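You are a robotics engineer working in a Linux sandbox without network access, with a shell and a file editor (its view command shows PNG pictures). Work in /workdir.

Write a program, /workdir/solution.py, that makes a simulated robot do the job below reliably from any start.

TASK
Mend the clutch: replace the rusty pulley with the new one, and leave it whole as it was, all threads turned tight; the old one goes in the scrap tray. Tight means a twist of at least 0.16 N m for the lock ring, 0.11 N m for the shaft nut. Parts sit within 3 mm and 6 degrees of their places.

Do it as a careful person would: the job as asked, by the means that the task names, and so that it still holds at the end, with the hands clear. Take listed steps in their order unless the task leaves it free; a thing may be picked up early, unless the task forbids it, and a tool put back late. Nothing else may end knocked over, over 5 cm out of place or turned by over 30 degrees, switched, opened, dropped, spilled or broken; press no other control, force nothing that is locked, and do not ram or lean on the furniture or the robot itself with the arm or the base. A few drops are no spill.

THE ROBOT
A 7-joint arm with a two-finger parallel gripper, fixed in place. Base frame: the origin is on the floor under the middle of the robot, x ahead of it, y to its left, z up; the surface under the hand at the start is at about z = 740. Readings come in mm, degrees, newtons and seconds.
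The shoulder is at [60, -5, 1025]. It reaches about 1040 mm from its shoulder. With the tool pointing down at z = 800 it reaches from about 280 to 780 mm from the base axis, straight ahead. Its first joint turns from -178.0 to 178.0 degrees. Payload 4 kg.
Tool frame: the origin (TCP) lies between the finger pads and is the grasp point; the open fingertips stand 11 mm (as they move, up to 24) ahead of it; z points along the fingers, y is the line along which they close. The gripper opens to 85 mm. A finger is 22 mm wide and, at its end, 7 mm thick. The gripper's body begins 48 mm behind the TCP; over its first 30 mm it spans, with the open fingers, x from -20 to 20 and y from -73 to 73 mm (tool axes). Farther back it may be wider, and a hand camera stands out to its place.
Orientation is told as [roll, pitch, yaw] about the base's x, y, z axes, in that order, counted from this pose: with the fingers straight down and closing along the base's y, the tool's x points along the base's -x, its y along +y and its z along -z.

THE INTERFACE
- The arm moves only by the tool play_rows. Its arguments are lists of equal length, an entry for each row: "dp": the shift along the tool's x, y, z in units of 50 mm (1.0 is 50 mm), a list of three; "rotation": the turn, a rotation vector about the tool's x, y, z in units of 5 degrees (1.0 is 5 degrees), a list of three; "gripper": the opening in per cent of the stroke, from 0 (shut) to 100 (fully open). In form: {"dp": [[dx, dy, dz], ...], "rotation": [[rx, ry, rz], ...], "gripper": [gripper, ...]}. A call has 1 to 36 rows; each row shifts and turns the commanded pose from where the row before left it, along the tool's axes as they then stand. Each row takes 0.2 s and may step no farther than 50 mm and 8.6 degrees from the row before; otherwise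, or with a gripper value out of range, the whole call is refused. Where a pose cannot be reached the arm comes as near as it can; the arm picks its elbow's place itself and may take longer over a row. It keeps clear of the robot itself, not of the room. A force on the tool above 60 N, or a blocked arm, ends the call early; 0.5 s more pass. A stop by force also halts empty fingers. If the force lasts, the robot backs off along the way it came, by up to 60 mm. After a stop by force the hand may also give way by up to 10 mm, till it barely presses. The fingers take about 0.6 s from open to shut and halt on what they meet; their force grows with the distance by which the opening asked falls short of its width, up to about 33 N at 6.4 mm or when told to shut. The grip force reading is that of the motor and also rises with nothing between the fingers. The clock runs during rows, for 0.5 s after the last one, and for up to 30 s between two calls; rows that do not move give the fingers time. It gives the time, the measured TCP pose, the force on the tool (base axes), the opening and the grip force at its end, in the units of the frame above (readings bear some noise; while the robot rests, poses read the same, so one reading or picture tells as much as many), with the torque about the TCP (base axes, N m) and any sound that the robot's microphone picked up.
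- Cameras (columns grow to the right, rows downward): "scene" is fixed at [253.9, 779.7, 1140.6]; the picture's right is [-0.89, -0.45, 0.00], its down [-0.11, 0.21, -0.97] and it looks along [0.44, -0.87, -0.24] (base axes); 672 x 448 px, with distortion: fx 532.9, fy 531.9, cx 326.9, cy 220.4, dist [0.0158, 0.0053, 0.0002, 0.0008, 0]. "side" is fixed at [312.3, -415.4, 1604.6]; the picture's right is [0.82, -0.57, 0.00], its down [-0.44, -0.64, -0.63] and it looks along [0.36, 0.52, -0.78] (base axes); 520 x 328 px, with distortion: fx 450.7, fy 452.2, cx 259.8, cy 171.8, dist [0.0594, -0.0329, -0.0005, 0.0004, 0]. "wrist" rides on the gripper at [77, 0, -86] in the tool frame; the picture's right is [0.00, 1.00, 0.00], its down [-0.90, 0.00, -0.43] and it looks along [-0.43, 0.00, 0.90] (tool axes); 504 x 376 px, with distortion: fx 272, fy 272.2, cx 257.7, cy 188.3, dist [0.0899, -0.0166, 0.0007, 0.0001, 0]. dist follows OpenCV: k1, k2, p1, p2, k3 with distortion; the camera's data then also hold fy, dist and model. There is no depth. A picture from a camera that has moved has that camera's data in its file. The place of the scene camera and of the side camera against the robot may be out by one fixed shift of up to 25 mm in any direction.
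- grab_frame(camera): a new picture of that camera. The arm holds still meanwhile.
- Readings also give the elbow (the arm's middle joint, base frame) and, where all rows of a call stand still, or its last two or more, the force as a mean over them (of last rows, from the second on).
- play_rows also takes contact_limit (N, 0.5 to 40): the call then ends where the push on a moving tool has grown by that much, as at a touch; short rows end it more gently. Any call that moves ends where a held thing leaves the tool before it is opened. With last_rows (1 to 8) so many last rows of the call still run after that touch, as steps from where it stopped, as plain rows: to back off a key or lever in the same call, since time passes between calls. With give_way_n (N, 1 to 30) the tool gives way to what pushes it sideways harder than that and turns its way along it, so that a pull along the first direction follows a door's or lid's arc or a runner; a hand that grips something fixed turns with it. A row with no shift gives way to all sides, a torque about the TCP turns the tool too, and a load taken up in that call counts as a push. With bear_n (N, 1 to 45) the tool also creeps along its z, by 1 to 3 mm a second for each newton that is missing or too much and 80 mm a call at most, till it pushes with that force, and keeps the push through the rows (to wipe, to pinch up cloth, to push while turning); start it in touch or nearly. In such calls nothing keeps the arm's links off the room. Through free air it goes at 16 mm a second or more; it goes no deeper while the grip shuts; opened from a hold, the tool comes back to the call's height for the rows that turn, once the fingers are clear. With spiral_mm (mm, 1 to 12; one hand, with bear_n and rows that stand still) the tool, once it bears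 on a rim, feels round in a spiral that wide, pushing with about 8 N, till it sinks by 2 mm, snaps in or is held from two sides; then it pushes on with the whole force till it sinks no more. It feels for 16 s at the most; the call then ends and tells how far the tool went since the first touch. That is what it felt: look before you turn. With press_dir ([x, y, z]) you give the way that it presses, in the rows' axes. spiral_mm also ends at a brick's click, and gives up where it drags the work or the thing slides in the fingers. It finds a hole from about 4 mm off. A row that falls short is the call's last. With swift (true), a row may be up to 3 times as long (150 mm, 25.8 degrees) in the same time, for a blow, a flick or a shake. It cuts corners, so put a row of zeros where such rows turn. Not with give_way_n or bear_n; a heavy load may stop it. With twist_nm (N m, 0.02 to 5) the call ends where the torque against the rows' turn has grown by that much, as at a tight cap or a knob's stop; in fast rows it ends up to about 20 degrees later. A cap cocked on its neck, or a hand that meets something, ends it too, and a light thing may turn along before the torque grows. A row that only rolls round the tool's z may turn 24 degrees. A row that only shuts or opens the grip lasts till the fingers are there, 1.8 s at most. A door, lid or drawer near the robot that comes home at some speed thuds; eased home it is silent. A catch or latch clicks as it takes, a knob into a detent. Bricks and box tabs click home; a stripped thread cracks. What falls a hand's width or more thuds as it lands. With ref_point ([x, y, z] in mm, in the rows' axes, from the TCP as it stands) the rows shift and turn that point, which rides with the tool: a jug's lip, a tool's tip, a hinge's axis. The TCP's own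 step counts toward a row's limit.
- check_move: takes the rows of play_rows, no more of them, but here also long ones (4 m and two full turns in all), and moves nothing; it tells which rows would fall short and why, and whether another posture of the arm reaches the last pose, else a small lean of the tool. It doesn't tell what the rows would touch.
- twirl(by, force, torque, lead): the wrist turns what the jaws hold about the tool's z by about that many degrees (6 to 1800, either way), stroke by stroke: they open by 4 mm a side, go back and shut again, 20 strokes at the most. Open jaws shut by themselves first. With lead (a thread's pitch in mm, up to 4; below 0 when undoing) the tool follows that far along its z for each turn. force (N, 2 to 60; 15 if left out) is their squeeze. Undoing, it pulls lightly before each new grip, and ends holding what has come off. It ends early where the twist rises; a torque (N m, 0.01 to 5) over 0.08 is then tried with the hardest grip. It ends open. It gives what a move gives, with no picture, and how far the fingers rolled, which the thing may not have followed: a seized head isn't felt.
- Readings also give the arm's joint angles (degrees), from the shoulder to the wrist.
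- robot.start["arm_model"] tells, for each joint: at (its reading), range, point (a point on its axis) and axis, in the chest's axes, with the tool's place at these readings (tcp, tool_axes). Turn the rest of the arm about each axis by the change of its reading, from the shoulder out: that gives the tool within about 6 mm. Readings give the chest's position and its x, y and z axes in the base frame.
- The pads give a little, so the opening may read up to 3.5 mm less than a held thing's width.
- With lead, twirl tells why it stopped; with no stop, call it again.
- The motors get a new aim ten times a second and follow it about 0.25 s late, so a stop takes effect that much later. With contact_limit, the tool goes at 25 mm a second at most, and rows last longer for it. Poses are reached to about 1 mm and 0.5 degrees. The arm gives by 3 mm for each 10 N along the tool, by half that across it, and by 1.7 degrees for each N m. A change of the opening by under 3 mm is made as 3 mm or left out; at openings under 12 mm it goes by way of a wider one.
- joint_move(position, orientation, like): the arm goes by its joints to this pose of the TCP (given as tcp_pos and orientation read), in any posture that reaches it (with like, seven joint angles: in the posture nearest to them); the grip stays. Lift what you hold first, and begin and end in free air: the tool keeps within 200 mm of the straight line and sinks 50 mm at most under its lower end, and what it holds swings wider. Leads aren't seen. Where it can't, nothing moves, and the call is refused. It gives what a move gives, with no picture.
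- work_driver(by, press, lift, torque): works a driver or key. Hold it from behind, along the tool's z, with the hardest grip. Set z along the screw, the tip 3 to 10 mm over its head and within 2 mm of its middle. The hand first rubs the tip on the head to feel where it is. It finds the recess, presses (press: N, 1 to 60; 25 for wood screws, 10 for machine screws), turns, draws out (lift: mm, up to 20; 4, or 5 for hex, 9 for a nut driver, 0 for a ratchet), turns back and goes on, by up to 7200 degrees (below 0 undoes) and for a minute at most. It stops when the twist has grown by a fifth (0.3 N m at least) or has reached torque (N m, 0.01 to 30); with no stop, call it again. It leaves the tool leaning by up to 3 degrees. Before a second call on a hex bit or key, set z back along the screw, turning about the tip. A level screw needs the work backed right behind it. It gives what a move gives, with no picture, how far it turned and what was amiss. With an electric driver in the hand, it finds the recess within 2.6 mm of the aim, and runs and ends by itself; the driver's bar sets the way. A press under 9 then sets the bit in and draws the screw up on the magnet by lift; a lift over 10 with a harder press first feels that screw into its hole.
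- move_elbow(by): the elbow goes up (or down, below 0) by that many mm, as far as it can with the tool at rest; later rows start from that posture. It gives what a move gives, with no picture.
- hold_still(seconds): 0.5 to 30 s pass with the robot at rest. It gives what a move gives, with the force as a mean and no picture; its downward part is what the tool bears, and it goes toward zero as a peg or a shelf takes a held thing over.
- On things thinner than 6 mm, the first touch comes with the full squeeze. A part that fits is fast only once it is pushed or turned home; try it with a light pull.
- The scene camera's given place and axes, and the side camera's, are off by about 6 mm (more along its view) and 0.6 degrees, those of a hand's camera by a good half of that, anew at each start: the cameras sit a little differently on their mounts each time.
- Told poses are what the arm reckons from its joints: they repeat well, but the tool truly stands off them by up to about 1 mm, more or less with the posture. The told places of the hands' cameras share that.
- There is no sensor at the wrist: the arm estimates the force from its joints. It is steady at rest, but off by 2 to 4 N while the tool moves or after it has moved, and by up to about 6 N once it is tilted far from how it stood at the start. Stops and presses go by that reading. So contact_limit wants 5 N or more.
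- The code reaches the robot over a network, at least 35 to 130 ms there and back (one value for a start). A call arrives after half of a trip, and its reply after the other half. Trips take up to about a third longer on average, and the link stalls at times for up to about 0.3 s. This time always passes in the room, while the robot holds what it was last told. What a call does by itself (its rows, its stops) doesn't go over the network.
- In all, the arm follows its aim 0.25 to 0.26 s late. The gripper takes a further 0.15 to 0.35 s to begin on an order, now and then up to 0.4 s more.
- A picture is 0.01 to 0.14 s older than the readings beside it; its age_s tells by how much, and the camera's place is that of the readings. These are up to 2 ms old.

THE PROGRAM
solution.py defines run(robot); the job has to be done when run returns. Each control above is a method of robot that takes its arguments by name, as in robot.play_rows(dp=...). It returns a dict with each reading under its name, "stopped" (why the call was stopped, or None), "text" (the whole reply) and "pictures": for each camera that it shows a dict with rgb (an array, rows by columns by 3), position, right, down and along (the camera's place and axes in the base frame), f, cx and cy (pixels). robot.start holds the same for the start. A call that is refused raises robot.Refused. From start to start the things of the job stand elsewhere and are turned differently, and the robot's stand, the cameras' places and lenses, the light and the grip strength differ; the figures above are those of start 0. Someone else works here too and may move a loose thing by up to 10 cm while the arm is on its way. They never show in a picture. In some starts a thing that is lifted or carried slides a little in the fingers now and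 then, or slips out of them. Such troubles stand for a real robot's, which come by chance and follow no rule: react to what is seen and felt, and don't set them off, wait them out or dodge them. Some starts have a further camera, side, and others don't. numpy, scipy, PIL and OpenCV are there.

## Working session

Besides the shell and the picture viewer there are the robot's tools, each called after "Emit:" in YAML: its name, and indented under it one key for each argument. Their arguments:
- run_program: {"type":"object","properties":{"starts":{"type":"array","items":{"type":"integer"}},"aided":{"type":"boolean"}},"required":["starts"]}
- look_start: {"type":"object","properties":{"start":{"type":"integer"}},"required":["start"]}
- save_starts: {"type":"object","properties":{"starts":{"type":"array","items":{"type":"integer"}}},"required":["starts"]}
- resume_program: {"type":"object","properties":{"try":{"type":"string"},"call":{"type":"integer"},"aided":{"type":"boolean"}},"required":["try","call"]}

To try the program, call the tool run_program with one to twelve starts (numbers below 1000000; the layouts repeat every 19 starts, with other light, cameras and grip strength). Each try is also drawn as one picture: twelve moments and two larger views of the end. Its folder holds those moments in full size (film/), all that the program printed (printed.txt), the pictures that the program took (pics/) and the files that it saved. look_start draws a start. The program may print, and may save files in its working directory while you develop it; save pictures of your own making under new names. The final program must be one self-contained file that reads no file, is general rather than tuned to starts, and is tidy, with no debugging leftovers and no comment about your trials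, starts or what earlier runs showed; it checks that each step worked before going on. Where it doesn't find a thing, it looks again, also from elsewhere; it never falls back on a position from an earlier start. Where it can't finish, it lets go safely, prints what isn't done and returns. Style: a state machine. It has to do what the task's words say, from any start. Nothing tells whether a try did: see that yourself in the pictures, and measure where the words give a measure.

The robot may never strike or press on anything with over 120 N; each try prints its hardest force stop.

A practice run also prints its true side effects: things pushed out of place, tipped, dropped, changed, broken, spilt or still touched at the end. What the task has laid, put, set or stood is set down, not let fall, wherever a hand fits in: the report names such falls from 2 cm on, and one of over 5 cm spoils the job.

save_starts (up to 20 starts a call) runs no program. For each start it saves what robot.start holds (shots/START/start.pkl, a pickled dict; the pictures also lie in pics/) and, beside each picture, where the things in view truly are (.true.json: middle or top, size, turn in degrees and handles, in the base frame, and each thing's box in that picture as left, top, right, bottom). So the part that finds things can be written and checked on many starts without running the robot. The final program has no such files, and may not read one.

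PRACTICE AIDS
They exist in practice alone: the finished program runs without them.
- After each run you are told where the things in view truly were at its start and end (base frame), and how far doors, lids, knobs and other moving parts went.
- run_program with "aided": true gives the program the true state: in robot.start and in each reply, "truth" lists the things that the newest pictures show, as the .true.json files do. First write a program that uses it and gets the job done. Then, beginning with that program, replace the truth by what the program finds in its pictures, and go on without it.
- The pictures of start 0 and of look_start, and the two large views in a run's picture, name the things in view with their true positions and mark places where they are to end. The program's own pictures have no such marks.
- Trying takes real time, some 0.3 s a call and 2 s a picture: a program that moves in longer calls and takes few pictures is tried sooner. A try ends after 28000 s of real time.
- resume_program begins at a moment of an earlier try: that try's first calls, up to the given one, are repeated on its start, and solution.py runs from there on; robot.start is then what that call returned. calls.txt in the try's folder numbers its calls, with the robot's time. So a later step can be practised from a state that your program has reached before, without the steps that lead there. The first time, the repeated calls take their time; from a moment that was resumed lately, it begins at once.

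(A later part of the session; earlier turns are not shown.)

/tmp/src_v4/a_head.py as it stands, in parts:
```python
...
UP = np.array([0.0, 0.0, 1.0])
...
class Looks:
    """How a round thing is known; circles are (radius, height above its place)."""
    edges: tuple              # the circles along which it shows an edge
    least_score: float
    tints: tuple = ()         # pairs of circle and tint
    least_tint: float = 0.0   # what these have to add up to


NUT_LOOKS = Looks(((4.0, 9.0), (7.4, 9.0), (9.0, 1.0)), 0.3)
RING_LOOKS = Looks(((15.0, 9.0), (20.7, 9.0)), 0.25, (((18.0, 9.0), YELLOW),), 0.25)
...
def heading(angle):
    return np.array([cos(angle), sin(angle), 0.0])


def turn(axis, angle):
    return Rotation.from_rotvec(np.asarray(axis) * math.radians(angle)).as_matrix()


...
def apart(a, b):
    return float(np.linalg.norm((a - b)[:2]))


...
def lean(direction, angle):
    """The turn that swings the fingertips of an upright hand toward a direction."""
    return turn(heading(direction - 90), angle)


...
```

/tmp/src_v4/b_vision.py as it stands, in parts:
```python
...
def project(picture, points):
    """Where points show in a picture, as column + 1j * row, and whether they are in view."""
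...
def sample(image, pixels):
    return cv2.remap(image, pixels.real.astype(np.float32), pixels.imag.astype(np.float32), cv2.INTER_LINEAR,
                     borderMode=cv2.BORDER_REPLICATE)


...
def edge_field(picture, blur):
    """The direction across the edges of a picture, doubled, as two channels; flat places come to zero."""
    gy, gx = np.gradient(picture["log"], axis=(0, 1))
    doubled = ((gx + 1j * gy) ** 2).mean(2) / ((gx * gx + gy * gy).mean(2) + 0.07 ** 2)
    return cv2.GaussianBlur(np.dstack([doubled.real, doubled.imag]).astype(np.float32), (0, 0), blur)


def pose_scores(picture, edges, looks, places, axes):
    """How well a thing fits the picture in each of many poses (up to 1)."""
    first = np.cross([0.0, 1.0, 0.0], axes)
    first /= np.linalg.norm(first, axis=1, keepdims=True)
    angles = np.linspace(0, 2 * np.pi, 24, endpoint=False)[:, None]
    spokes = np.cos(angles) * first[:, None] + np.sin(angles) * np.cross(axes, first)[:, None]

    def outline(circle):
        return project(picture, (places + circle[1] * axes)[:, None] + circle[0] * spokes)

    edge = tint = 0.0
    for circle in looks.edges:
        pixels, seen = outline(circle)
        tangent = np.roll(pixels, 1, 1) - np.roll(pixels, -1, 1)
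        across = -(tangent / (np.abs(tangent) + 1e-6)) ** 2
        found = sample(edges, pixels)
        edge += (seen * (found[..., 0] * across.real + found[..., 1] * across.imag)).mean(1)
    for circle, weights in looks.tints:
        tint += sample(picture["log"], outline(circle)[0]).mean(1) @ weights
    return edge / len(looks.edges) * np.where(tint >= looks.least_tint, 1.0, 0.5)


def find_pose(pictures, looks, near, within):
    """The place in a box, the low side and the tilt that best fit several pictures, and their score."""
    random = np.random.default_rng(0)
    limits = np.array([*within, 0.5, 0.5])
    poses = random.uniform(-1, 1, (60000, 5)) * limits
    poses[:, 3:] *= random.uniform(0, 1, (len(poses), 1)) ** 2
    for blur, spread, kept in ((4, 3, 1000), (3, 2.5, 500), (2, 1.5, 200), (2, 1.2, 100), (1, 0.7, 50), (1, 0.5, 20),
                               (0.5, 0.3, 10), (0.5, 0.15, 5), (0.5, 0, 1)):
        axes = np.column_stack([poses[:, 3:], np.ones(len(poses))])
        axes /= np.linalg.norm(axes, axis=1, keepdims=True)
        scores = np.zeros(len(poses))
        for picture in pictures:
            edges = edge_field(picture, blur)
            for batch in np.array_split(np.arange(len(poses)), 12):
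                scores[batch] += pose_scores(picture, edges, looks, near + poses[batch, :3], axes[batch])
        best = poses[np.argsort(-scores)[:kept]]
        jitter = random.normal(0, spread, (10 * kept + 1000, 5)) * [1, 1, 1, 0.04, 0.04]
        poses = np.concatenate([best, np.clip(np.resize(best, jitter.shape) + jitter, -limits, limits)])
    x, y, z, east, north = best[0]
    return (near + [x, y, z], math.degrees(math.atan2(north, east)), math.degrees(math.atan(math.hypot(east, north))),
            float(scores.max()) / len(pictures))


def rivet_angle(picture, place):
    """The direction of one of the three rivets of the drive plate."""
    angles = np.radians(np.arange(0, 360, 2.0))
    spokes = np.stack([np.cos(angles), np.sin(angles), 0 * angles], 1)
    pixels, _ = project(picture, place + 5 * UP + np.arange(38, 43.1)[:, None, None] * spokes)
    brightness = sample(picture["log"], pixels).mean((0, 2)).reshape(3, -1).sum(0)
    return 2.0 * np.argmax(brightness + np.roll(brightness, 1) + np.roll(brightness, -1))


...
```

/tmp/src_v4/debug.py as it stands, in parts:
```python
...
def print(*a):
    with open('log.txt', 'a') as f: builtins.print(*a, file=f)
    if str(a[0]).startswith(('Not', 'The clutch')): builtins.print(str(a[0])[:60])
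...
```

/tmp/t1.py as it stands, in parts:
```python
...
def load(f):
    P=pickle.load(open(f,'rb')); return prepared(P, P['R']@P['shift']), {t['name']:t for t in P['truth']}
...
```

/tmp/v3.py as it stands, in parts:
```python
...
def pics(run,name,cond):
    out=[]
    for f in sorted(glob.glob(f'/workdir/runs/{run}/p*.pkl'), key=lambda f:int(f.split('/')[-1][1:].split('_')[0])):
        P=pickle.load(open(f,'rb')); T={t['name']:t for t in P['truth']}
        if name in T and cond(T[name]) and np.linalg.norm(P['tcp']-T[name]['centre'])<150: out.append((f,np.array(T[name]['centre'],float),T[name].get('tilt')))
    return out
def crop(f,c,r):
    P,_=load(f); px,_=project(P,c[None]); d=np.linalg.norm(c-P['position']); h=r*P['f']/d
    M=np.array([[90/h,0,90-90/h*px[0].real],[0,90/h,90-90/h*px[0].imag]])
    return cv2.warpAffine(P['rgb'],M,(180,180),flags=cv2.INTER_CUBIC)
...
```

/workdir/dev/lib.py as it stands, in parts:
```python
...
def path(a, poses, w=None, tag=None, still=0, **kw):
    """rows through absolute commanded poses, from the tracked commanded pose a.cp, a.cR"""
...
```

```bash
cd /workdir; cat /tmp/t1.py; cat /tmp/v3.py; for r in 049_start17 049_start0 049_start15 049_start2 049_start12 049_start10 046_start16 046_start18; do echo "-- $r"; grep -E "INJECT|pose |sighting|== recover" runs/$r/log.txt | cut -c1-140 | head -14; done
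```

```text
import glob, pickle, time, sys
exec(open('/workdir/src/a_head.py').read()+open('/workdir/src/b_vision.py').read())
np.set_printoptions(precision=1, suppress=True)
def load(f):
    P=pickle.load(open(f,'rb')); return prepared(P, P['R']@P['shift']), {t['name']:t for t in P['truth']}
if __name__=='__main__':
  tiles=[]
  for d in sorted(glob.glob('/workdir/runs/044*'))[:8]:
    f=sorted(glob.glob(d+'/p*_remove_plate.pkl'))[0]
    P,T=load(f)
    c=np.array(T['drive plate']['centre'],float); c[2]=880
    pl,sc=find_round(P,PLATE_LOOKS,c,5)
    print(d[-8:], rivet_angle(P,pl), round(sc,2))
    tiles.append(np.clip(np.exp(plan_view(P,pl+5*UP,110,0.5)[0])-20,0,255).astype(np.uint8))
  cv2.imwrite('/tmp/v.png',np.vstack([np.hstack(tiles[:4]),np.hstack(tiles[4:])])[...,::-1])
  for d in sorted(glob.glob('/workdir/runs/044*'))[:4]:
    fs=sorted(glob.glob(d+'/p*_scrap_pulley.pkl'))
    P,T=load(fs[1]); c=np.array(T['rusty pulley']['centre'],float)
    t=time.time(); r=find_pose([P],RUSTY_LOOKS,np.array([c[0]+5,c[1]-10,871.]),[55,55,25]); 
    print(r[0]+lean(r[1],-r[2])@UP*13, np.round(r[1:],2), T['rusty pulley']['centre'],T['rusty pulley'].get('tilt'), round(bearing(c)+100), round(time.time()-t,1))
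import sys; sys.path.insert(0,'/tmp')
from t1 import *
def pics(run,name,cond):
    out=[]
    for f in sorted(glob.glob(f'/workdir/runs/{run}/p*.pkl'), key=lambda f:int(f.split('/')[-1][1:].split('_')[0])):
        P=pickle.load(open(f,'rb')); T={t['name']:t for t in P['truth']}
        if name in T and cond(T[name]) and np.linalg.norm(P['tcp']-T[name]['centre'])<150: out.append((f,np.array(T[name]['centre'],float),T[name].get('tilt')))
    return out
def crop(f,c,r):
    P,_=load(f); px,_=project(P,c[None]); d=np.linalg.norm(c-P['position']); h=r*P['f']/d
    M=np.array([[90/h,0,90-90/h*px[0].real],[0,90/h,90-90/h*px[0].imag]])
    return cv2.warpAffine(P['rgb'],M,(180,180),flags=cv2.INTER_CUBIC)
if __name__=='__main__':
    rows=[]
    def row(specs):
        r=[]
        for run,name,cond,rad,n in specs:
            L=pics(run,name,cond); print(run,name,len(L),L[0][1:] if L else '')
            r+= [crop(f,c,rad) for f,c,_ in L[:n]]
        r+= [np.zeros((180,180,3),np.uint8)]*(8-len(r)); rows.append(np.hstack(r[:8]))
    t=lambda lo,hi,z=800: (lambda T: lo<=T.get('tilt',0)<=hi and T['centre'][2]<z)
    row([('049_start17','shaft nut',t(80,120),18,3),('049_start2','shaft nut',t(170,180),18,3),('049_start3','shaft nut',t(0,5),18,2)])
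    row([('049_start5','lock ring',t(170,180),32,3),('049_start4','lock ring',t(0,20),32,3),('049_start4','lock ring',t(0,5),75,2)])
    row([('049_start10','new pulley',t(170,180),60,3),('049_start7','new pulley',t(0,5),60,2),('046_start16','drive plate',t(170,180),60,2),('046_start18','drive plate',t(140,150),60,1)])
    cv2.imwrite('/tmp/v.png',np.vstack(rows)[...,::-1])
-- 049_start17
   INJECT [418.4, 185.2, 896.0] shaft [409, 304, 748] y-66 t98
   stop: the held thing left the tool (INJECTED) [418.4 185.2 896. ]
== recover call 56 t=274.8 axis [610.9 180.5 853.1] new [573, 407, 762] y-56 t0 | drive [611, 180, 893] y-90 t0 | shaft [409, 304, 748] y-66
   sighting shaft nut [408.  304.4 749.1] 0.48
   pose shaft nut [409.5 304.4 746.8] -156 10 0.24 shaft [409, 304, 748] y-66 t98
   sighting shaft nut [408.3 304.4 749.1] 0.48
   pose shaft nut [408.8 305.4 744.5] 159 12 0.25 shaft [409, 304, 748] y-66 t98
   sighting shaft nut [408.7 306.2 749.1] 0.35
   pose shaft nut [408.6 305.7 744.9] 147 10 0.25 shaft [409, 304, 748] y-66 t98
   sighting shaft nut [269.8 -99.6 749.1] 0.24
   pose shaft nut [ 268.2 -105.2  773.7] 46 32 0.01 shaft [409, 304, 748] y-66 t98
   sighting shaft nut [598.6 249.1 749.1] 0.3
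   pose shaft nut [613.6 234.1 774.1] 12 12 0.24 shaft [409, 304, 748] y-66 t98
   sighting shaft nut [407.6 308.9 749.1] 0.29
-- 049_start0
   INJECT [637.5, 29.4, 955.2] shaft [578, 41, 757] y-122 t103
   stop: the held thing left the tool (INJECTED) [637.5  29.4 955.2]
== recover call 58 t=269.1 axis [661.   29.6 852.5] new [725, 283, 762] y34 t0 | drive [661, 30, 893] y-90 t0 | shaft [578, 41, 757] y-122 t
   pose shaft nut [661.6  30.4 893. ] 166 14 0.24 shaft [578, 41, 757] y-122 t103
   sighting shaft nut [665.3 -31.8 748.5] 0.33
   pose shaft nut [662.7 -21.8 773.5] -29 14 0.31 shaft [578, 41, 757] y-122 t103
== recover call 82 t=309.3 axis [661.   29.6 852.5] new [725, 283, 762] y34 t0 | drive [661, 30, 893] y-90 t0 | shaft [578, 41, 757] y-122 t
   pose shaft nut [661.6  30.3 892.9] 170 17 0.24 shaft [578, 41, 757] y-122 t103
   sighting shaft nut [705.8  86.7 748.5] 0.37
   pose shaft nut [718.7  96.8 746. ] 73 23 0.17 shaft [578, 41, 757] y-122 t103
   sighting shaft nut [673.5 -24.6 748.5] 0.37
   pose shaft nut [662.9 -22.1 773.5] -35 21 0.22 shaft [578, 41, 757] y-122 t103
   sighting shaft nut [654.3  83.1 748.5] 0.34
   pose shaft nut [664.9  83.3 773.5] 50 15 0.25 shaft [578, 41, 757] y-122 t103
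-- 049_start15
   INJECT [580.4, 96.8, 953.7] lock [592, 92, 896] y-80 t42
   stop: the held thing left the tool (INJECTED) [580.4  96.8 953.7]
== recover call 98 t=430.1 axis [611.   80.2 853.4] new [659, 302, 762] y-3 t0 | drive [368, -44, 753] y-90 t0 | shaft [366, 80, 744] y151 t
   pose lock ring [593.8  90.4 891.3] 151 30 0.47 lock [592, 92, 896] y-80 t42
   INJECT [523.3, 49.6, 967.0] rusty [317, 100, 758] y-178 t6
   stop: the held thing left the tool (INJECTED) [523.3  49.6 967. ]
== recover call 176 t=592.1 axis [611.   80.2 853.4] new [659, 302, 762] y-3 t0 | drive [368, -44, 753] y-90 t0 | shaft [368, 83, 745] y151 
   sighting rusty pulley [650.7 -37.2 749.4] 0.09
   sighting rusty pulley [319.8  99.2 749.4] 0.79
   pose rusty pulley [318.2  98.5 745. ] 149 6 0.87 rusty [317, 100, 758] y-178 t6
   INJECT [612.0, 80.3, 955.6] shaft [587, 86, 901] y-2 t105
   stop: the held thing left the tool (INJECTED) [612.   80.3 955.6]
== recover call 338 t=958.5 axis [611.   80.2 853.4] new [611, 80, 866] y-103 t0 | drive [611, 80, 893] y-90 t0 | shaft [587, 86, 901] y-2 t
   pose shaft nut [590.8  85.1 900.4] 174 27 0.28 shaft [587, 86, 901] y-2 t105
-- 049_start2
   INJECT [508.9, -12.8, 886.0] shaft [539, -11, 744] y-149 t0
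   stop: the held thing left the tool (INJECTED) [508.9 -12.8 886. ]
== recover call 58 t=275.3 axis [710.3 -19.5 853.6] new [783, 229, 762] y166 t0 | drive [711, -20, 893] y-90 t0 | shaft [539, -11, 744] y-14
   sighting shaft nut [537.9 -10.7 749.6] 0.9
   pose shaft nut [537.3 -10.9 736.7] -125 0 0.73 shaft [539, -11, 744] y-149 t0
   INJECT [658.9, -42.7, 969.8] drive [693, -28, 910] y-87 t30
   stop: the held thing left the tool (INJECTED) [658.9 -42.7 969.8]
== recover call 99 t=352.0 axis [710.3 -19.5 853.6] new [783, 229, 762] y166 t0 | drive [693, -28, 910] y-87 t30 | shaft [457, -11, 744] y-1
   pose drive plate [697.  -25.3 897.2] -154 28 0.59 drive [693, -28, 910] y-87 t30
== recover call 257 t=771.7 axis [710.3 -19.5 853.6] new [711, -20, 866] y66 t0 | drive [456, -137, 753] y67 t0 | shaft [457, -11, 744] y-15
   sighting lock ring [494.6 194.5 749.6] 0.76
   pose lock ring [494.5 200.  735.8] -103 16 0.65 lock [495, 197, 744] y151 t0
   INJECT [580.6, 111.6, 923.7] lock [554, 137, 753] y152 t0
   stop: the held thing left the tool (INJECTED) [580.6 111.6 923.7]
-- 049_start12
   INJECT [416.5, -119.5, 895.8] shaft [611, -120, 930] y-60 t0
   stop: the held thing left the tool (INJECTED) [ 416.5 -119.5  895.8]
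== recover call 56 t=272.1 axis [ 611.1 -119.6  853.7] new [625, 67, 762] y71 t0 | drive [611, -120, 893] y-90 t0 | shaft [611, -120, 930] y
   sighting shaft nut [ 435.9 -144.4  749.7] 0.83
   pose shaft nut [ 436.2 -143.5  744.6] -123 2 0.63 shaft [611, -120, 930] y-60 t0
== recover call 77 t=310.7 axis [ 611.1 -119.6  853.7] new [625, 67, 762] y71 t0 | drive [611, -120, 893] y-90 t0 | shaft [436, -144, 745] y
   sighting shaft nut [ 436.6 -144.2  749.7] 0.84
   pose shaft nut [ 436.4 -142.5  744.2] -89 4 0.63 shaft [436, -144, 745] y-149 t180
   INJECT [611.2, -119.7, 960.4] drive [611, -120, 893] y-90 t0
   stop: the held thing left the tool (INJECTED) [ 611.2 -119.7  960.4]
== recover call 118 t=384.6 axis [ 611.1 -119.6  853.7] new [625, 67, 762] y71 t0 | drive [611, -120, 893] y-90 t0 | shaft [360, -119, 744] 
   pose drive plate [ 611.1 -118.4  880.5] 127 0 0.49 drive [611, -120, 893] y-90 t0
   INJECT [611.2, -120.1, 926.9] lock [611, -120, 888] y-49 t0
   stop: the held thing left the tool (INJECTED) [ 611.2 -120.1  926.9]
-- 049_start10
   INJECT [483.1, 39.4, 915.9] drive [509, 54, 762] y-91 t0
   stop: the held thing left the tool (INJECTED) [483.1  39.4 915.9]
== recover call 71 t=294.6 axis [661.2 129.1 853.5] new [714, 284, 762] y-108 t0 | drive [509, 54, 762] y-91 t0 | shaft [411, 129, 744] y150
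   sighting drive plate [509.7  53.4 749.5] 0.51
   pose drive plate [510.   52.9 750.6] 21 3 0.53 drive [509, 54, 762] y-91 t0
   INJECT [661.2, 206.0, 968.0] new [702, 295, 762] y131 t180
   stop: the held thing left the tool (INJECTED) [661.2 206.  968. ]
== recover call 203 t=639.6 axis [661.2 129.1 853.5] new [702, 295, 762] y131 t180 | drive [411, 4, 753] y-91 t0 | shaft [411, 129, 744] y15
   pose new pulley [667.5 119.5 861.8] 121 27 0.25 new [702, 295, 762] y131 t180
   sighting new pulley [701.8 293.5 749.5] 0.89
   pose new pulley [702.  294.  750.7] -45 0 0.82 new [702, 295, 762] y131 t180
== recover call 256 t=755.9 axis [661.2 129.1 853.5] new [661, 130, 883] y37 t180 | drive [411, 4, 753] y-91 t0 | shaft [411, 129, 744] y150
   pose new pulley [661.5 129.1 871.6] -71 0 0.75 new [661, 130, 883] y37 t180
== recover call 280 t=795.7 axis [661.2 129.1 853.5] new [661, 130, 883] y37 t180 | drive [411, 4, 753] y-91 t0 | shaft [411, 129, 744] y150
-- 046_start16
   stop: stopped in row 10: the force on the tool changed by as much as was asked; the commanded pose now lies on the r [657.4 -19.8 914. ]
   stop: stopped in row 4: the force on the tool changed by as much as was asked; the commanded pose now lies on the ro [657.4 -19.9 914. ]
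   INJECT [639.5, -19.4, 956.2] shaft [661, -20, 919] y-50 t0
   stop: the held thing left the tool (INJECTED) [639.5 -19.4 956.2]
== recover call 58 t=271.0 axis [660.8 -19.8 853.3] new [646, 164, 762] y177 t0 | drive [661, -20, 893] y-90 t0 | shaft [661, -20, 919] y-50
   pose shaft nut [661.5 -19.6 916.3] -1 1 0.49 shaft [661, -20, 919] y-50 t0
   stop: stopped in row 9: the force on the tool changed by as much as was asked; the commanded pose now lies on the ro [410.6 -18.2 768. ]
   stop: stopped in row 3: the force on the tool changed by as much as was asked; the commanded pose now lies on the ro [410.6 -18.2 768. ]
   stop: stopped in row 8: the force on the tool changed by as much as was asked; the commanded pose now lies on the ro [660.9 -19.6 917.9]
   INJECT [559.3, -69.3, 969.1] drive [539, -84, 762] y-36 t180
   stop: the held thing left the tool (INJECTED) [559.3 -69.3 969.1]
== recover call 96 t=338.5 axis [660.8 -19.8 853.3] new [646, 164, 762] y177 t0 | drive [539, -84, 762] y-36 t180 | shaft [410, -18, 744] y-
   sighting drive plate [539.  -82.6 749.3] 0.07
   sighting drive plate [ 254.9 -263.7  749.3] -0.0
-- 046_start18
   stop: stopped in row 9: the force on the tool changed by as much as was asked; the commanded pose now lies on the ro [611.6 -16.4 914.3]
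   stop: stopped in row 4: the force on the tool changed by as much as was asked; the commanded pose now lies on the ro [611.5 -16.4 914.3]
   INJECT [461.7, -18.2, 957.1] shaft [478, -19, 753] y-142 t0
   stop: the held thing left the tool (INJECTED) [461.7 -18.2 957.1]
== recover call 56 t=270.5 axis [611.2 -20.2 853.6] new [683, 193, 762] y-112 t0 | drive [611, -20, 893] y-90 t0 | shaft [478, -19, 753] y-1
   sighting shaft nut [477.7 -20.3 749.6] 0.82
   pose shaft nut [478.4 -17.6 749.4] -123 7 0.52 shaft [478, -19, 753] y-142 t0
   stop: stopped in row 11: the force on the tool changed by as much as was asked; the commanded pose now lies on the r [479.6 -18.2 772.6]
   stop: stopped in row 3: the force on the tool changed by as much as was asked; the commanded pose now lies on the ro [480.1 -18.2 772.6]
   stop: stopped in row 9: the force on the tool changed by as much as was asked; the commanded pose now lies on the ro [361.  -18.2 766. ]
   stop: stopped in row 3: the force on the tool changed by as much as was asked; the commanded pose now lies on the ro [360.9 -18.2 766. ]
   INJECT [493.7, -78.1, 968.8] drive [438, -118, 759] y-53 t146
   stop: the held thing left the tool (INJECTED) [493.7 -78.1 968.8]
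== recover call 97 t=345.1 axis [611.2 -20.2 853.6] new [683, 193, 762] y-112 t0 | drive [438, -118, 759] y-53 t146 | shaft [359, -18, 744] 
```

```bash
cd /workdir; grep -h "bare" runs/053_*/log.txt | sort | uniq -c; cat > /tmp/v5.py <<'E'
import sys; sys.path.insert(0,'/tmp')
from v3 import *
rows=[]
t=lambda lo,hi,z=800: (lambda T: lo<=T.get('tilt',0)<=hi and T['centre'][2]<z)
def row(specs):
    r=[]
    for run,name,cond,rad,n in specs:
        L=pics(run,name,cond); print(run,name,len(L),[l[0].split('/')[-1][:4] for l in L[:n]],L[0][1:] if L else '')
        r+= [crop(f,c,rad) for f,c,_ in L[:n]]
    r+= [np.zeros((180,180,3),np.uint8)]*(6-len(r)); rows.append(np.hstack(r[:6]))
row([('049_start17','shaft nut',t(80,120),18,3),('049_start15','shaft nut',t(80,120,950),18,3)])
row([('049_start12','shaft nut',t(170,180),18,3),('049_start2','shaft nut',t(0,5),18,3)])
row([('049_start2','shaft nut',t(170,180),18,3),('049_start0','shaft nut',t(80,120),18,3)])
cv2.imwrite('/tmp/v.png',np.vstack(rows)[...,::-1])
E
python3 /tmp/v5.py
```

```text
     12    bare [True, True, True, True, True]
      1    recentre bare nose [ 612.1 -119.   853.2] 0.59
      1    recentre bare nose [610.9 -16.9 852.7] 0.6
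      1    recentre bare nose [611.   31.1 853.4] 0.54
      1    recentre bare nose [659.6  76.6 853.2] 0.59
      1    recentre bare nose [660.8  30.1 853.6] 0.51
      1    recentre bare nose [661.2 130.7 853.3] 0.56
      1    recentre bare nose [661.5  81.6 853.5] 0.58
      1    recentre bare nose [661.8  30.8 853.4] 0.52
      1    recentre bare nose [661.8  30.8 853.4] 0.54
      1    recentre bare nose [662.   82.9 853.5] 0.56
      1    recentre bare nose [662.5  31.3 853.4] 0.55
      1    recentre bare nose [711.3 -19.3 853.4] 0.58
      1    recentre bare nose [714.2 -18.9 853.2] 0.57
049_start17 shaft nut 21 ['p063', 'p065', 'p067'] (array([409., 304., 748.]), 98)
049_start15 shaft nut 138 ['p343', 'p345', 'p347'] (array([587.,  86., 901.]), 105)
049_start12 shaft nut 11 ['p092', 'p106', 'p191'] (array([ 436., -144.,  745.]), 180)
049_start2 shaft nut 5 ['p073', 'p087', 'p147'] (array([539., -11., 744.]), 0)
049_start2 shaft nut 11 ['p435', 'p437', 'p467'] (array([633.,   4., 753.]), 180)
049_start0 shaft nut 0 [] 
```

View /tmp/v.png

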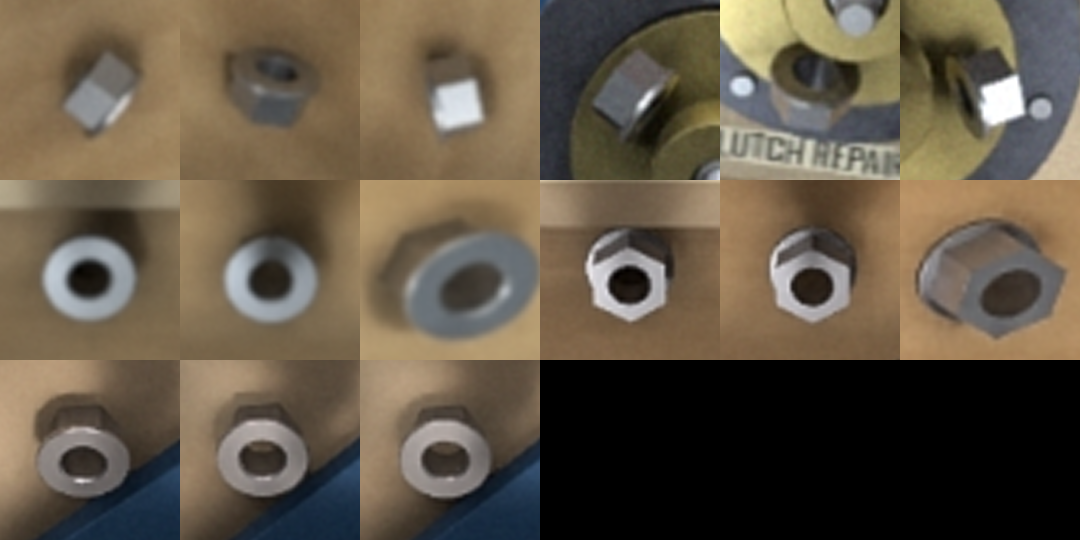

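```bash
cd /workdir; python3 - <<'E'
p='src/b_vision.py'; s=open(p).read()
s=s.replace('''        axes = np.column_stack([poses[:, 3:], np.ones(len(poses))])
''','''        rise = -0.2 * np.hypot(*poses[:, 3:].T) if looks.lying else np.ones(len(poses))
        axes = np.column_stack([poses[:, 3:], rise])
''')
open(p,'w').write(s)
p='src/a_head.py'; s=open(p).read()
s=s.replace('''    least_tint: float = 0.0   # what these have to add up to
''','''    least_tint: float = 0.0   # what these have to add up to
    lying: bool = False       # on its side
''')
open(p,'w').write(s)
E
cat > /tmp/t5.py <<'E'
import sys; sys.path.insert(0,'/tmp')
from t1 import *
import re
def triples(run,name):
    fs=sorted(glob.glob(f'/workdir/runs/{run}/p*_recover.pkl'), key=lambda f:int(f.split('/')[-1][1:].split('_')[0]))
    out=[];i=0
    Ps=[pickle.load(open(f,'rb')) for f in fs]
    while i+2<len(fs):
        if all(np.linalg.norm(Ps[i]['tcp']-Ps[i+k]['tcp'])<3 for k in (1,2)):
            T={t['name']:t for t in Ps[i+2]['truth']}
            nxt=[f for f in sorted(glob.glob(f'/workdir/runs/{run}/p*.pkl'))]
            if name in T: out.append((fs[i:i+3],Ps[i]['tcp'],np.array(T[name]['centre'],float),T[name].get('tilt')))
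            i+=3
        else: i+=1
    return out
if __name__=='__main__':
  import os
  data=[]
  for d in sorted(glob.glob('/workdir/runs/04[69]_*')):
    run=d.split('/')[-1]
    for name in ('shaft nut',):
        L=[x for x in triples(run,name) if apart(x[1],x[2])<35 and 60<x[1][2]-x[2][2]<260]
        seen=set()
        for x in L:
            k=(tuple(x[2]),x[3])
            if k in seen: continue
            seen.add(k); data.append((run,)+x); print(run,x[0][0].split('/')[-1][:4],x[1],x[2],x[3])
  pickle.dump(data,open('/tmp/nuts.pkl','wb'))
E
python3 /tmp/t5.py; nproc
```

```text
046_start0 p083 [579.9  29.1 974.1] [581.  30. 753.] 0
046_start0 p225 [579.2  31.1 975.2] [581.  33. 753.] 0
046_start1 p362 [538.3 -72.8 975.4] [534. -74. 744.] 0
046_start11 p074 [385.2  25.5 843.4] [363.  31. 744.] 0
046_start12 p063 [ 406.1 -119.8  845.1] [ 407. -120.  744.] 0
046_start13 p065 [583.5 -19.  974.6] [583. -19. 753.] 0
046_start18 p063 [477.4 -20.3 975.9] [478. -19. 753.] 0
046_start2 p065 [626.5 -15.  974.9] [627. -16. 753.] 0
046_start6 p452 [555.2  27.  975.2] [556.  29. 753.] 0
046_start6 p477 [555.1  26.  976.2] [555.  29. 753.] 0
046_start8 p063 [504.6 -15.4 975.2] [504. -16. 753.] 0
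046_start9 p101 [588.6  58.3 976. ] [586.  34. 753.] 0
049_start12 p084 [ 436.1 -144.3  976.4] [ 436. -144.  745.] 180
049_start12 p674 [ 520.2 -111.   975.9] [ 521. -113.  757.] 105
049_start12 p725 [ 520.5 -110.9  975. ] [ 521. -112.  757.] 105
049_start15 p343 [611.3  80.1 975.9] [587.  86. 901.] 105
049_start17 p063 [408.2 304.9 843.6] [409. 304. 748.] 98
049_start2 p065 [537.8 -10.5 975.1] [539. -11. 744.] 0
049_start2 p425 [648.   12.5 975.2] [633.   4. 753.] 180
049_start2 p487 [633.    4.  974.6] [633.   3. 753.] 180
049_start2 p517 [632.9   1.9 975.8] [633.   2. 753.] 180
049_start2 p547 [633.2   1.7 975.1] [634.   2. 753.] 180
049_start2 p578 [635.9   3.4 974.8] [637.   4. 753.] 180
049_start3 p065 [491.5 115.2 974.9] [491. 117. 744.] 0
2
```

```bash
cd /workdir; cat > /tmp/t6.py <<'E'
import sys; sys.path.insert(0,'/tmp')
from t1 import *
from multiprocessing import Pool
cv2.setNumThreads(1)
data=pickle.load(open('/tmp/nuts.pkl','rb'))
LK=dict(up=NUT_LOOKS, flip=Looks(((4.0,9.0),(8.45,9.0),(7.4,0.0)),0.3), flip2=Looks(((4.0,9.0),(8.45,9.0)),0.3), up2=Looks(((4.0,9.0),(7.4,9.0)),0.3),
  side=Looks(((7.4,9.0),(8.45,0.0),(8.45,1.5)),0.3,lying=True), side2=Looks(((7.4,9.0),(8.45,0.0),(4,9),(4,0)),0.3,lying=True))
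def f(x):
    run,fs,tcp,c,t=x; Ps=[load(f)[0] for f in fs]; o=f'{run[2:]:10s} t{t:3d} h{tcp[2]-c[2]:3.0f} '
    for k,l in LK.items():
        pl,ls,ti,sc=find_pose(Ps,l,c+[3,-3,0],(15,15,20))
        ax=heading(ls) if l.lying else lean(ls,-ti)@UP
        e=pl+4.5*ax-c
        o+=f'| {k} {sc:.2f} e{np.hypot(*e[:2]):2.0f},{e[2]:3.0f} '+(f'd{ls:4.0f}' if l.lying else f't{ti:2.0f}')
    return o
sel=[x for x in data if x[4]>0][:8]+[x for x in data if x[4]==0][::2]
with Pool(2) as p:
    for o in p.imap(f,sel): print(o)
E
time python3 /tmp/t6.py
```

```text
9_start12  t180 h231 | up 0.63 e 1,  4 t 3| flip 0.69 e 1,  1 t 0| flip2 0.72 e 1,  1 t 1| up2 0.64 e 2, -1 t 6| side 0.44 e14, -5 d 177| side2 0.40 e14, -7 d 173
9_start12  t105 h219 | up 0.24 e 2,  3 t35| flip 0.21 e 3,  3 t 8| flip2 0.28 e 6,  1 t35| up2 0.32 e 6,  3 t35| side 0.24 e18, 20 d 176| side2 0.23 e23, 20 d-170
9_start12  t105 h218 | up 0.22 e 3,  1 t26| flip 0.19 e 2,  3 t35| flip2 0.25 e 5, -4 t35| up2 0.29 e 6, -1 t35| side 0.25 e18, 20 d 175| side2 0.23 e23, 20 d-174
9_start15  t105 h 75 | up 0.28 e 2,  3 t27| flip 0.23 e 1,  3 t22| flip2 0.24 e 3,-12 t25| up2 0.28 e 1,  1 t31| side 0.33 e 1,  1 d 178| side2 0.35 e 1,  2 d 169
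9_start17  t 98 h 96 | up 0.24 e 0,  3 t 9| flip 0.23 e 1,  4 t15| flip2 0.24 e 1,  4 t26| up2 0.27 e 2,  4 t29| side 0.21 e 2,  2 d-154| side2 0.22 e 1,  3 d-152
9_start2   t180 h222 | up 0.64 e 3,  2 t11| flip 0.70 e 3, -2 t 5| flip2 0.73 e 3, -2 t 4| up2 0.63 e 3, -1 t13| side 0.30 e13,-11 d 174| side2 0.32 e12,-10 d 165
9_start2   t180 h222 | up 0.64 e 2,  1 t10| flip 0.69 e 2, -3 t 2| flip2 0.73 e 2, -2 t 7| up2 0.63 e 2, -1 t11| side 0.35 e19,  4 d 180| side2 0.32 e11,  7 d 153
9_start2   t180 h223 | up 0.64 e 2,  1 t 9| flip 0.70 e 2, -3 t 3| flip2 0.74 e 2, -3 t 9| up2 0.63 e 2, -2 t11| side 0.34 e19,  4 d-179| side2 0.31 e19,  2 d-177
6_start0   t  0 h221 | up 0.61 e 2, -3 t 2| flip 0.59 e 1, -3 t10| flip2 0.66 e 2, -3 t16| up2 0.67 e 1, -3 t11| side 0.39 e 8, 18 d 180| side2 0.39 e11, -3 d-176
6_start1   t  0 h231 | up 0.72 e 2,  6 t 0| flip 0.70 e 2,  6 t11| flip2 0.77 e 1,  5 t16| up2 0.76 e 1,  5 t 3| side 0.48 e13, 17 d 179| side2 0.50 e13, 16 d 179
6_start12  t  0 h101 | up 0.46 e 2,  1 t 7| flip 0.45 e 1,  1 t 3| flip2 0.48 e 1,  1 t 7| up2 0.47 e 2,  1 t 5| side 0.20 e11,-16 d  48| side2 0.23 e 2,  1 d-178
6_start18  t  0 h223 | up 0.52 e 1,  1 t 6| flip 0.48 e 1, -1 t 1| flip2 0.52 e 2,  0 t25| up2 0.56 e 1,  1 t18| side 0.22 e20, -9 d  89| side2 0.27 e19, -8 d  88
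6_start6   t  0 h222 | up 0.54 e 1, -0 t 4| flip 0.53 e 1, -1 t 1| flip2 0.56 e 2, -1 t13| up2 0.59 e 1, -1 t 1| side 0.21 e 9,-17 d -55| side2 0.21 e10,-14 d -65
6_start8   t  0 h222 | up 0.66 e 1,  2 t 0| flip 0.65 e 2,  2 t12| flip2 0.72 e 1,  2 t16| up2 0.73 e 0,  2 t 3| side 0.22 e 9,-14 d 177| side2 0.22 e 2, -2 d 151
9_start2   t  0 h231 | up 0.73 e 2, -3 t 0| flip 0.68 e 1, -3 t 9| flip2 0.75 e 3, -4 t16| up2 0.77 e 2, -3 t 2| side 0.41 e 9,-12 d-180| side2 0.46 e14, 10 d 179
real	1m16.439s
user	2m8.312s
sys	0m14.967s
```

```bash
cd /workdir; python3 - <<'E'
p='src/a_head.py'; s=open(p).read()
s=s.replace('''    lying: bool = False       # on its side
''','''    nut_tilt: float = None    # for the shaft nut, whose edges are not all round: how it rests
''')
s=s.replace("NUT_LOOKS = Looks(((4.0, 9.0), (7.4, 9.0), (9.0, 1.0)), 0.3)","NUT_LOOKS = Looks(((4.0, 9.0), (7.4, 9.0), (9.0, 1.0)), 0.3, nut_tilt=0.0)")
open(p,'w').write(s)
p='src/b_vision.py'; s=open(p).read()
old=s[s.index("def pose_scores("):s.index("def rivet_angle(")]
new='''def circle_edges(radius, height, faces=(UP, UP), count=24):
    """Points round a circle, each with its edge's direction and the normals of the two faces that meet there."""
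    return [[turn(UP, angle) @ vector for vector in ([radius, 0, height], [0, 1, 0], *faces)]
            for angle in np.arange(count) * 360 / count]


def wireframe(looks):
    """The edges of a thing as it rests, in the form that circle_edges gives."""
    if looks.nut_tilt is None:
        return np.concatenate([circle_edges(*circle) for circle in looks.edges])
    out = heading(0)
    sixth = [[[7.05, y, 9], [0, 1, 0], UP, out] for y in (-2.7, 0, 2.7)]
    sixth += [[8.14 * heading(30) + z * UP, UP, out, heading(60)] for z in (3.5, 7)]
    edges = np.concatenate([np.array(sixth) @ turn(UP, angle) for angle in range(0, 360, 60)]
                           + [circle_edges(8.45, 0, (-UP, out), 18), circle_edges(4, 0, (-UP, -UP), 10),
                              circle_edges(4, 9, (UP, UP), 10)])
    edges[:, 0] -= 4.5 * UP
    edges = edges @ turn([0, 1, 0], looks.nut_tilt).T
    edges[:, 0, 2] -= edges[:, 0, 2].min()
    return edges


def pose_scores(picture, edge_map, looks, places, frames):
    """How well a thing fits the picture in each of many poses (up to 1)."""
    def placed(points):
        return project(picture, places[:, None] + points @ frames.transpose(0, 2, 1))

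    points, directions, *faces = wireframe(looks).transpose(1, 0, 2)
    to_camera = ((picture["position"] - places)[:, None] @ frames)[:, 0]
    shown = np.maximum(*(to_camera @ face.T for face in faces)) > 0
    pixels, seen = placed(points)
    along = placed(points + 0.2 * directions)[0] - pixels
    across = -(along / (np.abs(along) + 1e-6)) ** 2
    found = sample(edge_map, pixels)
    edge = (shown * seen * (found[..., 0] * across.real + found[..., 1] * across.imag)).sum(1) / (shown.sum(1) + 1e-6)
    tint = sum(sample(picture["log"], placed(np.array(circle_edges(*circle))[:, 0])[0]).mean(1) @ weights
               for circle, weights in looks.tints)
    return edge * np.where(tint >= looks.least_tint, 1.0, 0.5)


def find_pose(pictures, looks, near, within):
    """The place in a box and the axes that best fit several pictures, and their score."""
    random = np.random.default_rng(0)
    limits = np.array([*within, 0.5, 0.5, np.pi])
    poses = random.uniform(-1, 1, (40000, 6)) * limits
    poses[:, 3:5] *= random.uniform(0, 1, (len(poses), 1)) ** 2
    for blur, spread, kept in ((3, 3, 1000), (2, 2.5, 500), (2, 1.5, 200), (1, 1.2, 100), (1, 0.7, 50), (1, 0.5, 20),
                               (0.5, 0.3, 10), (0.5, 0.15, 5), (0.5, 0, 1)):
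        frames = Rotation.from_euler("zxy", poses[:, [5, 3, 4]]).as_matrix()
        scores = np.zeros(len(poses))
        for picture in pictures:
            edge_map = edge_field(picture, blur)
            for batch in np.array_split(np.arange(len(poses)), len(poses) // 5000 + 1):
                scores[batch] += pose_scores(picture, edge_map, looks, near + poses[batch, :3], frames[batch])
        order = np.argsort(-scores)[:kept]
        best = poses[order]
        jitter = random.normal(0, spread, (10 * kept + 1000, 6)) * [1, 1, 1, 0.04, 0.04, 0.12]
        poses = np.concatenate([best, np.resize(best, jitter.shape) + jitter])
        poses[:, :5] = np.clip(poses[:, :5], -limits[:5], limits[:5])
    return near + best[0, :3], frames[order[0]], float(scores.max()) / len(pictures)


'''
s=s.replace(old,new); open(p,'w').write(s)
E
cat > /tmp/t6.py <<'E'
import sys; sys.path.insert(0,'/tmp')
from t1 import *
from multiprocessing import Pool
cv2.setNumThreads(1)
data=pickle.load(open('/tmp/nuts.pkl','rb'))
LK=dict(up=NUT_LOOKS, flip=Looks((),0.3,nut_tilt=180.), side=Looks((),0.3,nut_tilt=100.))
def f(x):
    run,fs,tcp,c,t=x; Ps=[load(f)[0] for f in fs]; o=f'{run[2:]:10s} t{t:3d} h{tcp[2]-c[2]:3.0f} '
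    for k,l in LK.items():
        pl,fr,sc=find_pose(Ps,l,c+[3,-3,0],(15,15,20))
        e=pl+(8 if k=='side' else 4.5)*fr[:,2]-c
        o+=f'| {k} {sc:.2f} e{np.hypot(*e[:2]):2.0f},{e[2]:3.0f} t{np.degrees(np.arccos(fr[2,2])):2.0f}'+(f' d{np.degrees(np.arctan2(fr[1,0],fr[0,0])):4.0f}' if k=='side' else '')
    return o
sel=[x for x in data if x[4]>0][:7]+[x for x in data if x[4]==0][::2]
with Pool(2) as p:
    for o in p.imap(f,sel): print(o)
E
time OMP_NUM_THREADS=1 python3 /tmp/t6.py
```

```text
9_start12  t180 h231 | up 0.54 e 1,  5 t14| flip 0.61 e 2,  2 t14| side 0.48 e 2,  4 t40 d-139
9_start12  t105 h219 | up 0.21 e 3,  1 t 8| flip 0.23 e 3, -4 t14| side 0.29 e20,  8 t25 d 175
9_start12  t105 h218 | up 0.20 e 3,  0 t 7| flip 0.22 e 2,  0 t28| side 0.29 e22,  7 t24 d 175
9_start15  t105 h 75 | up 0.27 e 1,  2 t33| flip 0.27 e 4, -6 t 8| side 0.52 e 1,  0 t 8 d 178
9_start17  t 98 h 96 | up 0.23 e 1, -1 t26| flip 0.23 e 3, -2 t 9| side 0.33 e 1,  3 t 6 d-155
9_start2   t180 h222 | up 0.55 e 3,  2 t15| flip 0.61 e 2, -2 t11| side 0.53 e 4,  2 t40 d-120
9_start2   t180 h222 | up 0.54 e 2,  2 t14| flip 0.61 e 1, -2 t14| side 0.51 e 4,  2 t40 d-123
6_start0   t  0 h221 | up 0.53 e 1, -2 t15| flip 0.54 e 1, -3 t14| side 0.44 e 2, -2 t39 d  49
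6_start1   t  0 h231 | up 0.62 e 2,  6 t 9| flip 0.65 e 2,  5 t12| side 0.52 e 4,  8 t40 d  54
6_start12  t  0 h101 | up 0.39 e 1,  1 t 8| flip 0.40 e 2,  0 t 8| side 0.34 e 3,  2 t40 d 142
6_start18  t  0 h223 | up 0.46 e 1,  0 t15| flip 0.43 e 2, -1 t16| side 0.39 e 3,  2 t40 d  37
6_start6   t  0 h222 | up 0.49 e 1, -1 t15| flip 0.47 e 1, -2 t13| side 0.41 e 2, -1 t39 d  41
6_start8   t  0 h222 | up 0.60 e 1,  3 t11| flip 0.60 e 2,  2 t14| side 0.49 e 3,  3 t40 d  52
9_start2   t  0 h231 | up 0.63 e 2, -2 t14| flip 0.62 e 2, -3 t14| side 0.48 e 1, -1 t39 d -42
real	0m38.505s
user	1m3.849s
sys	0m12.133s
```

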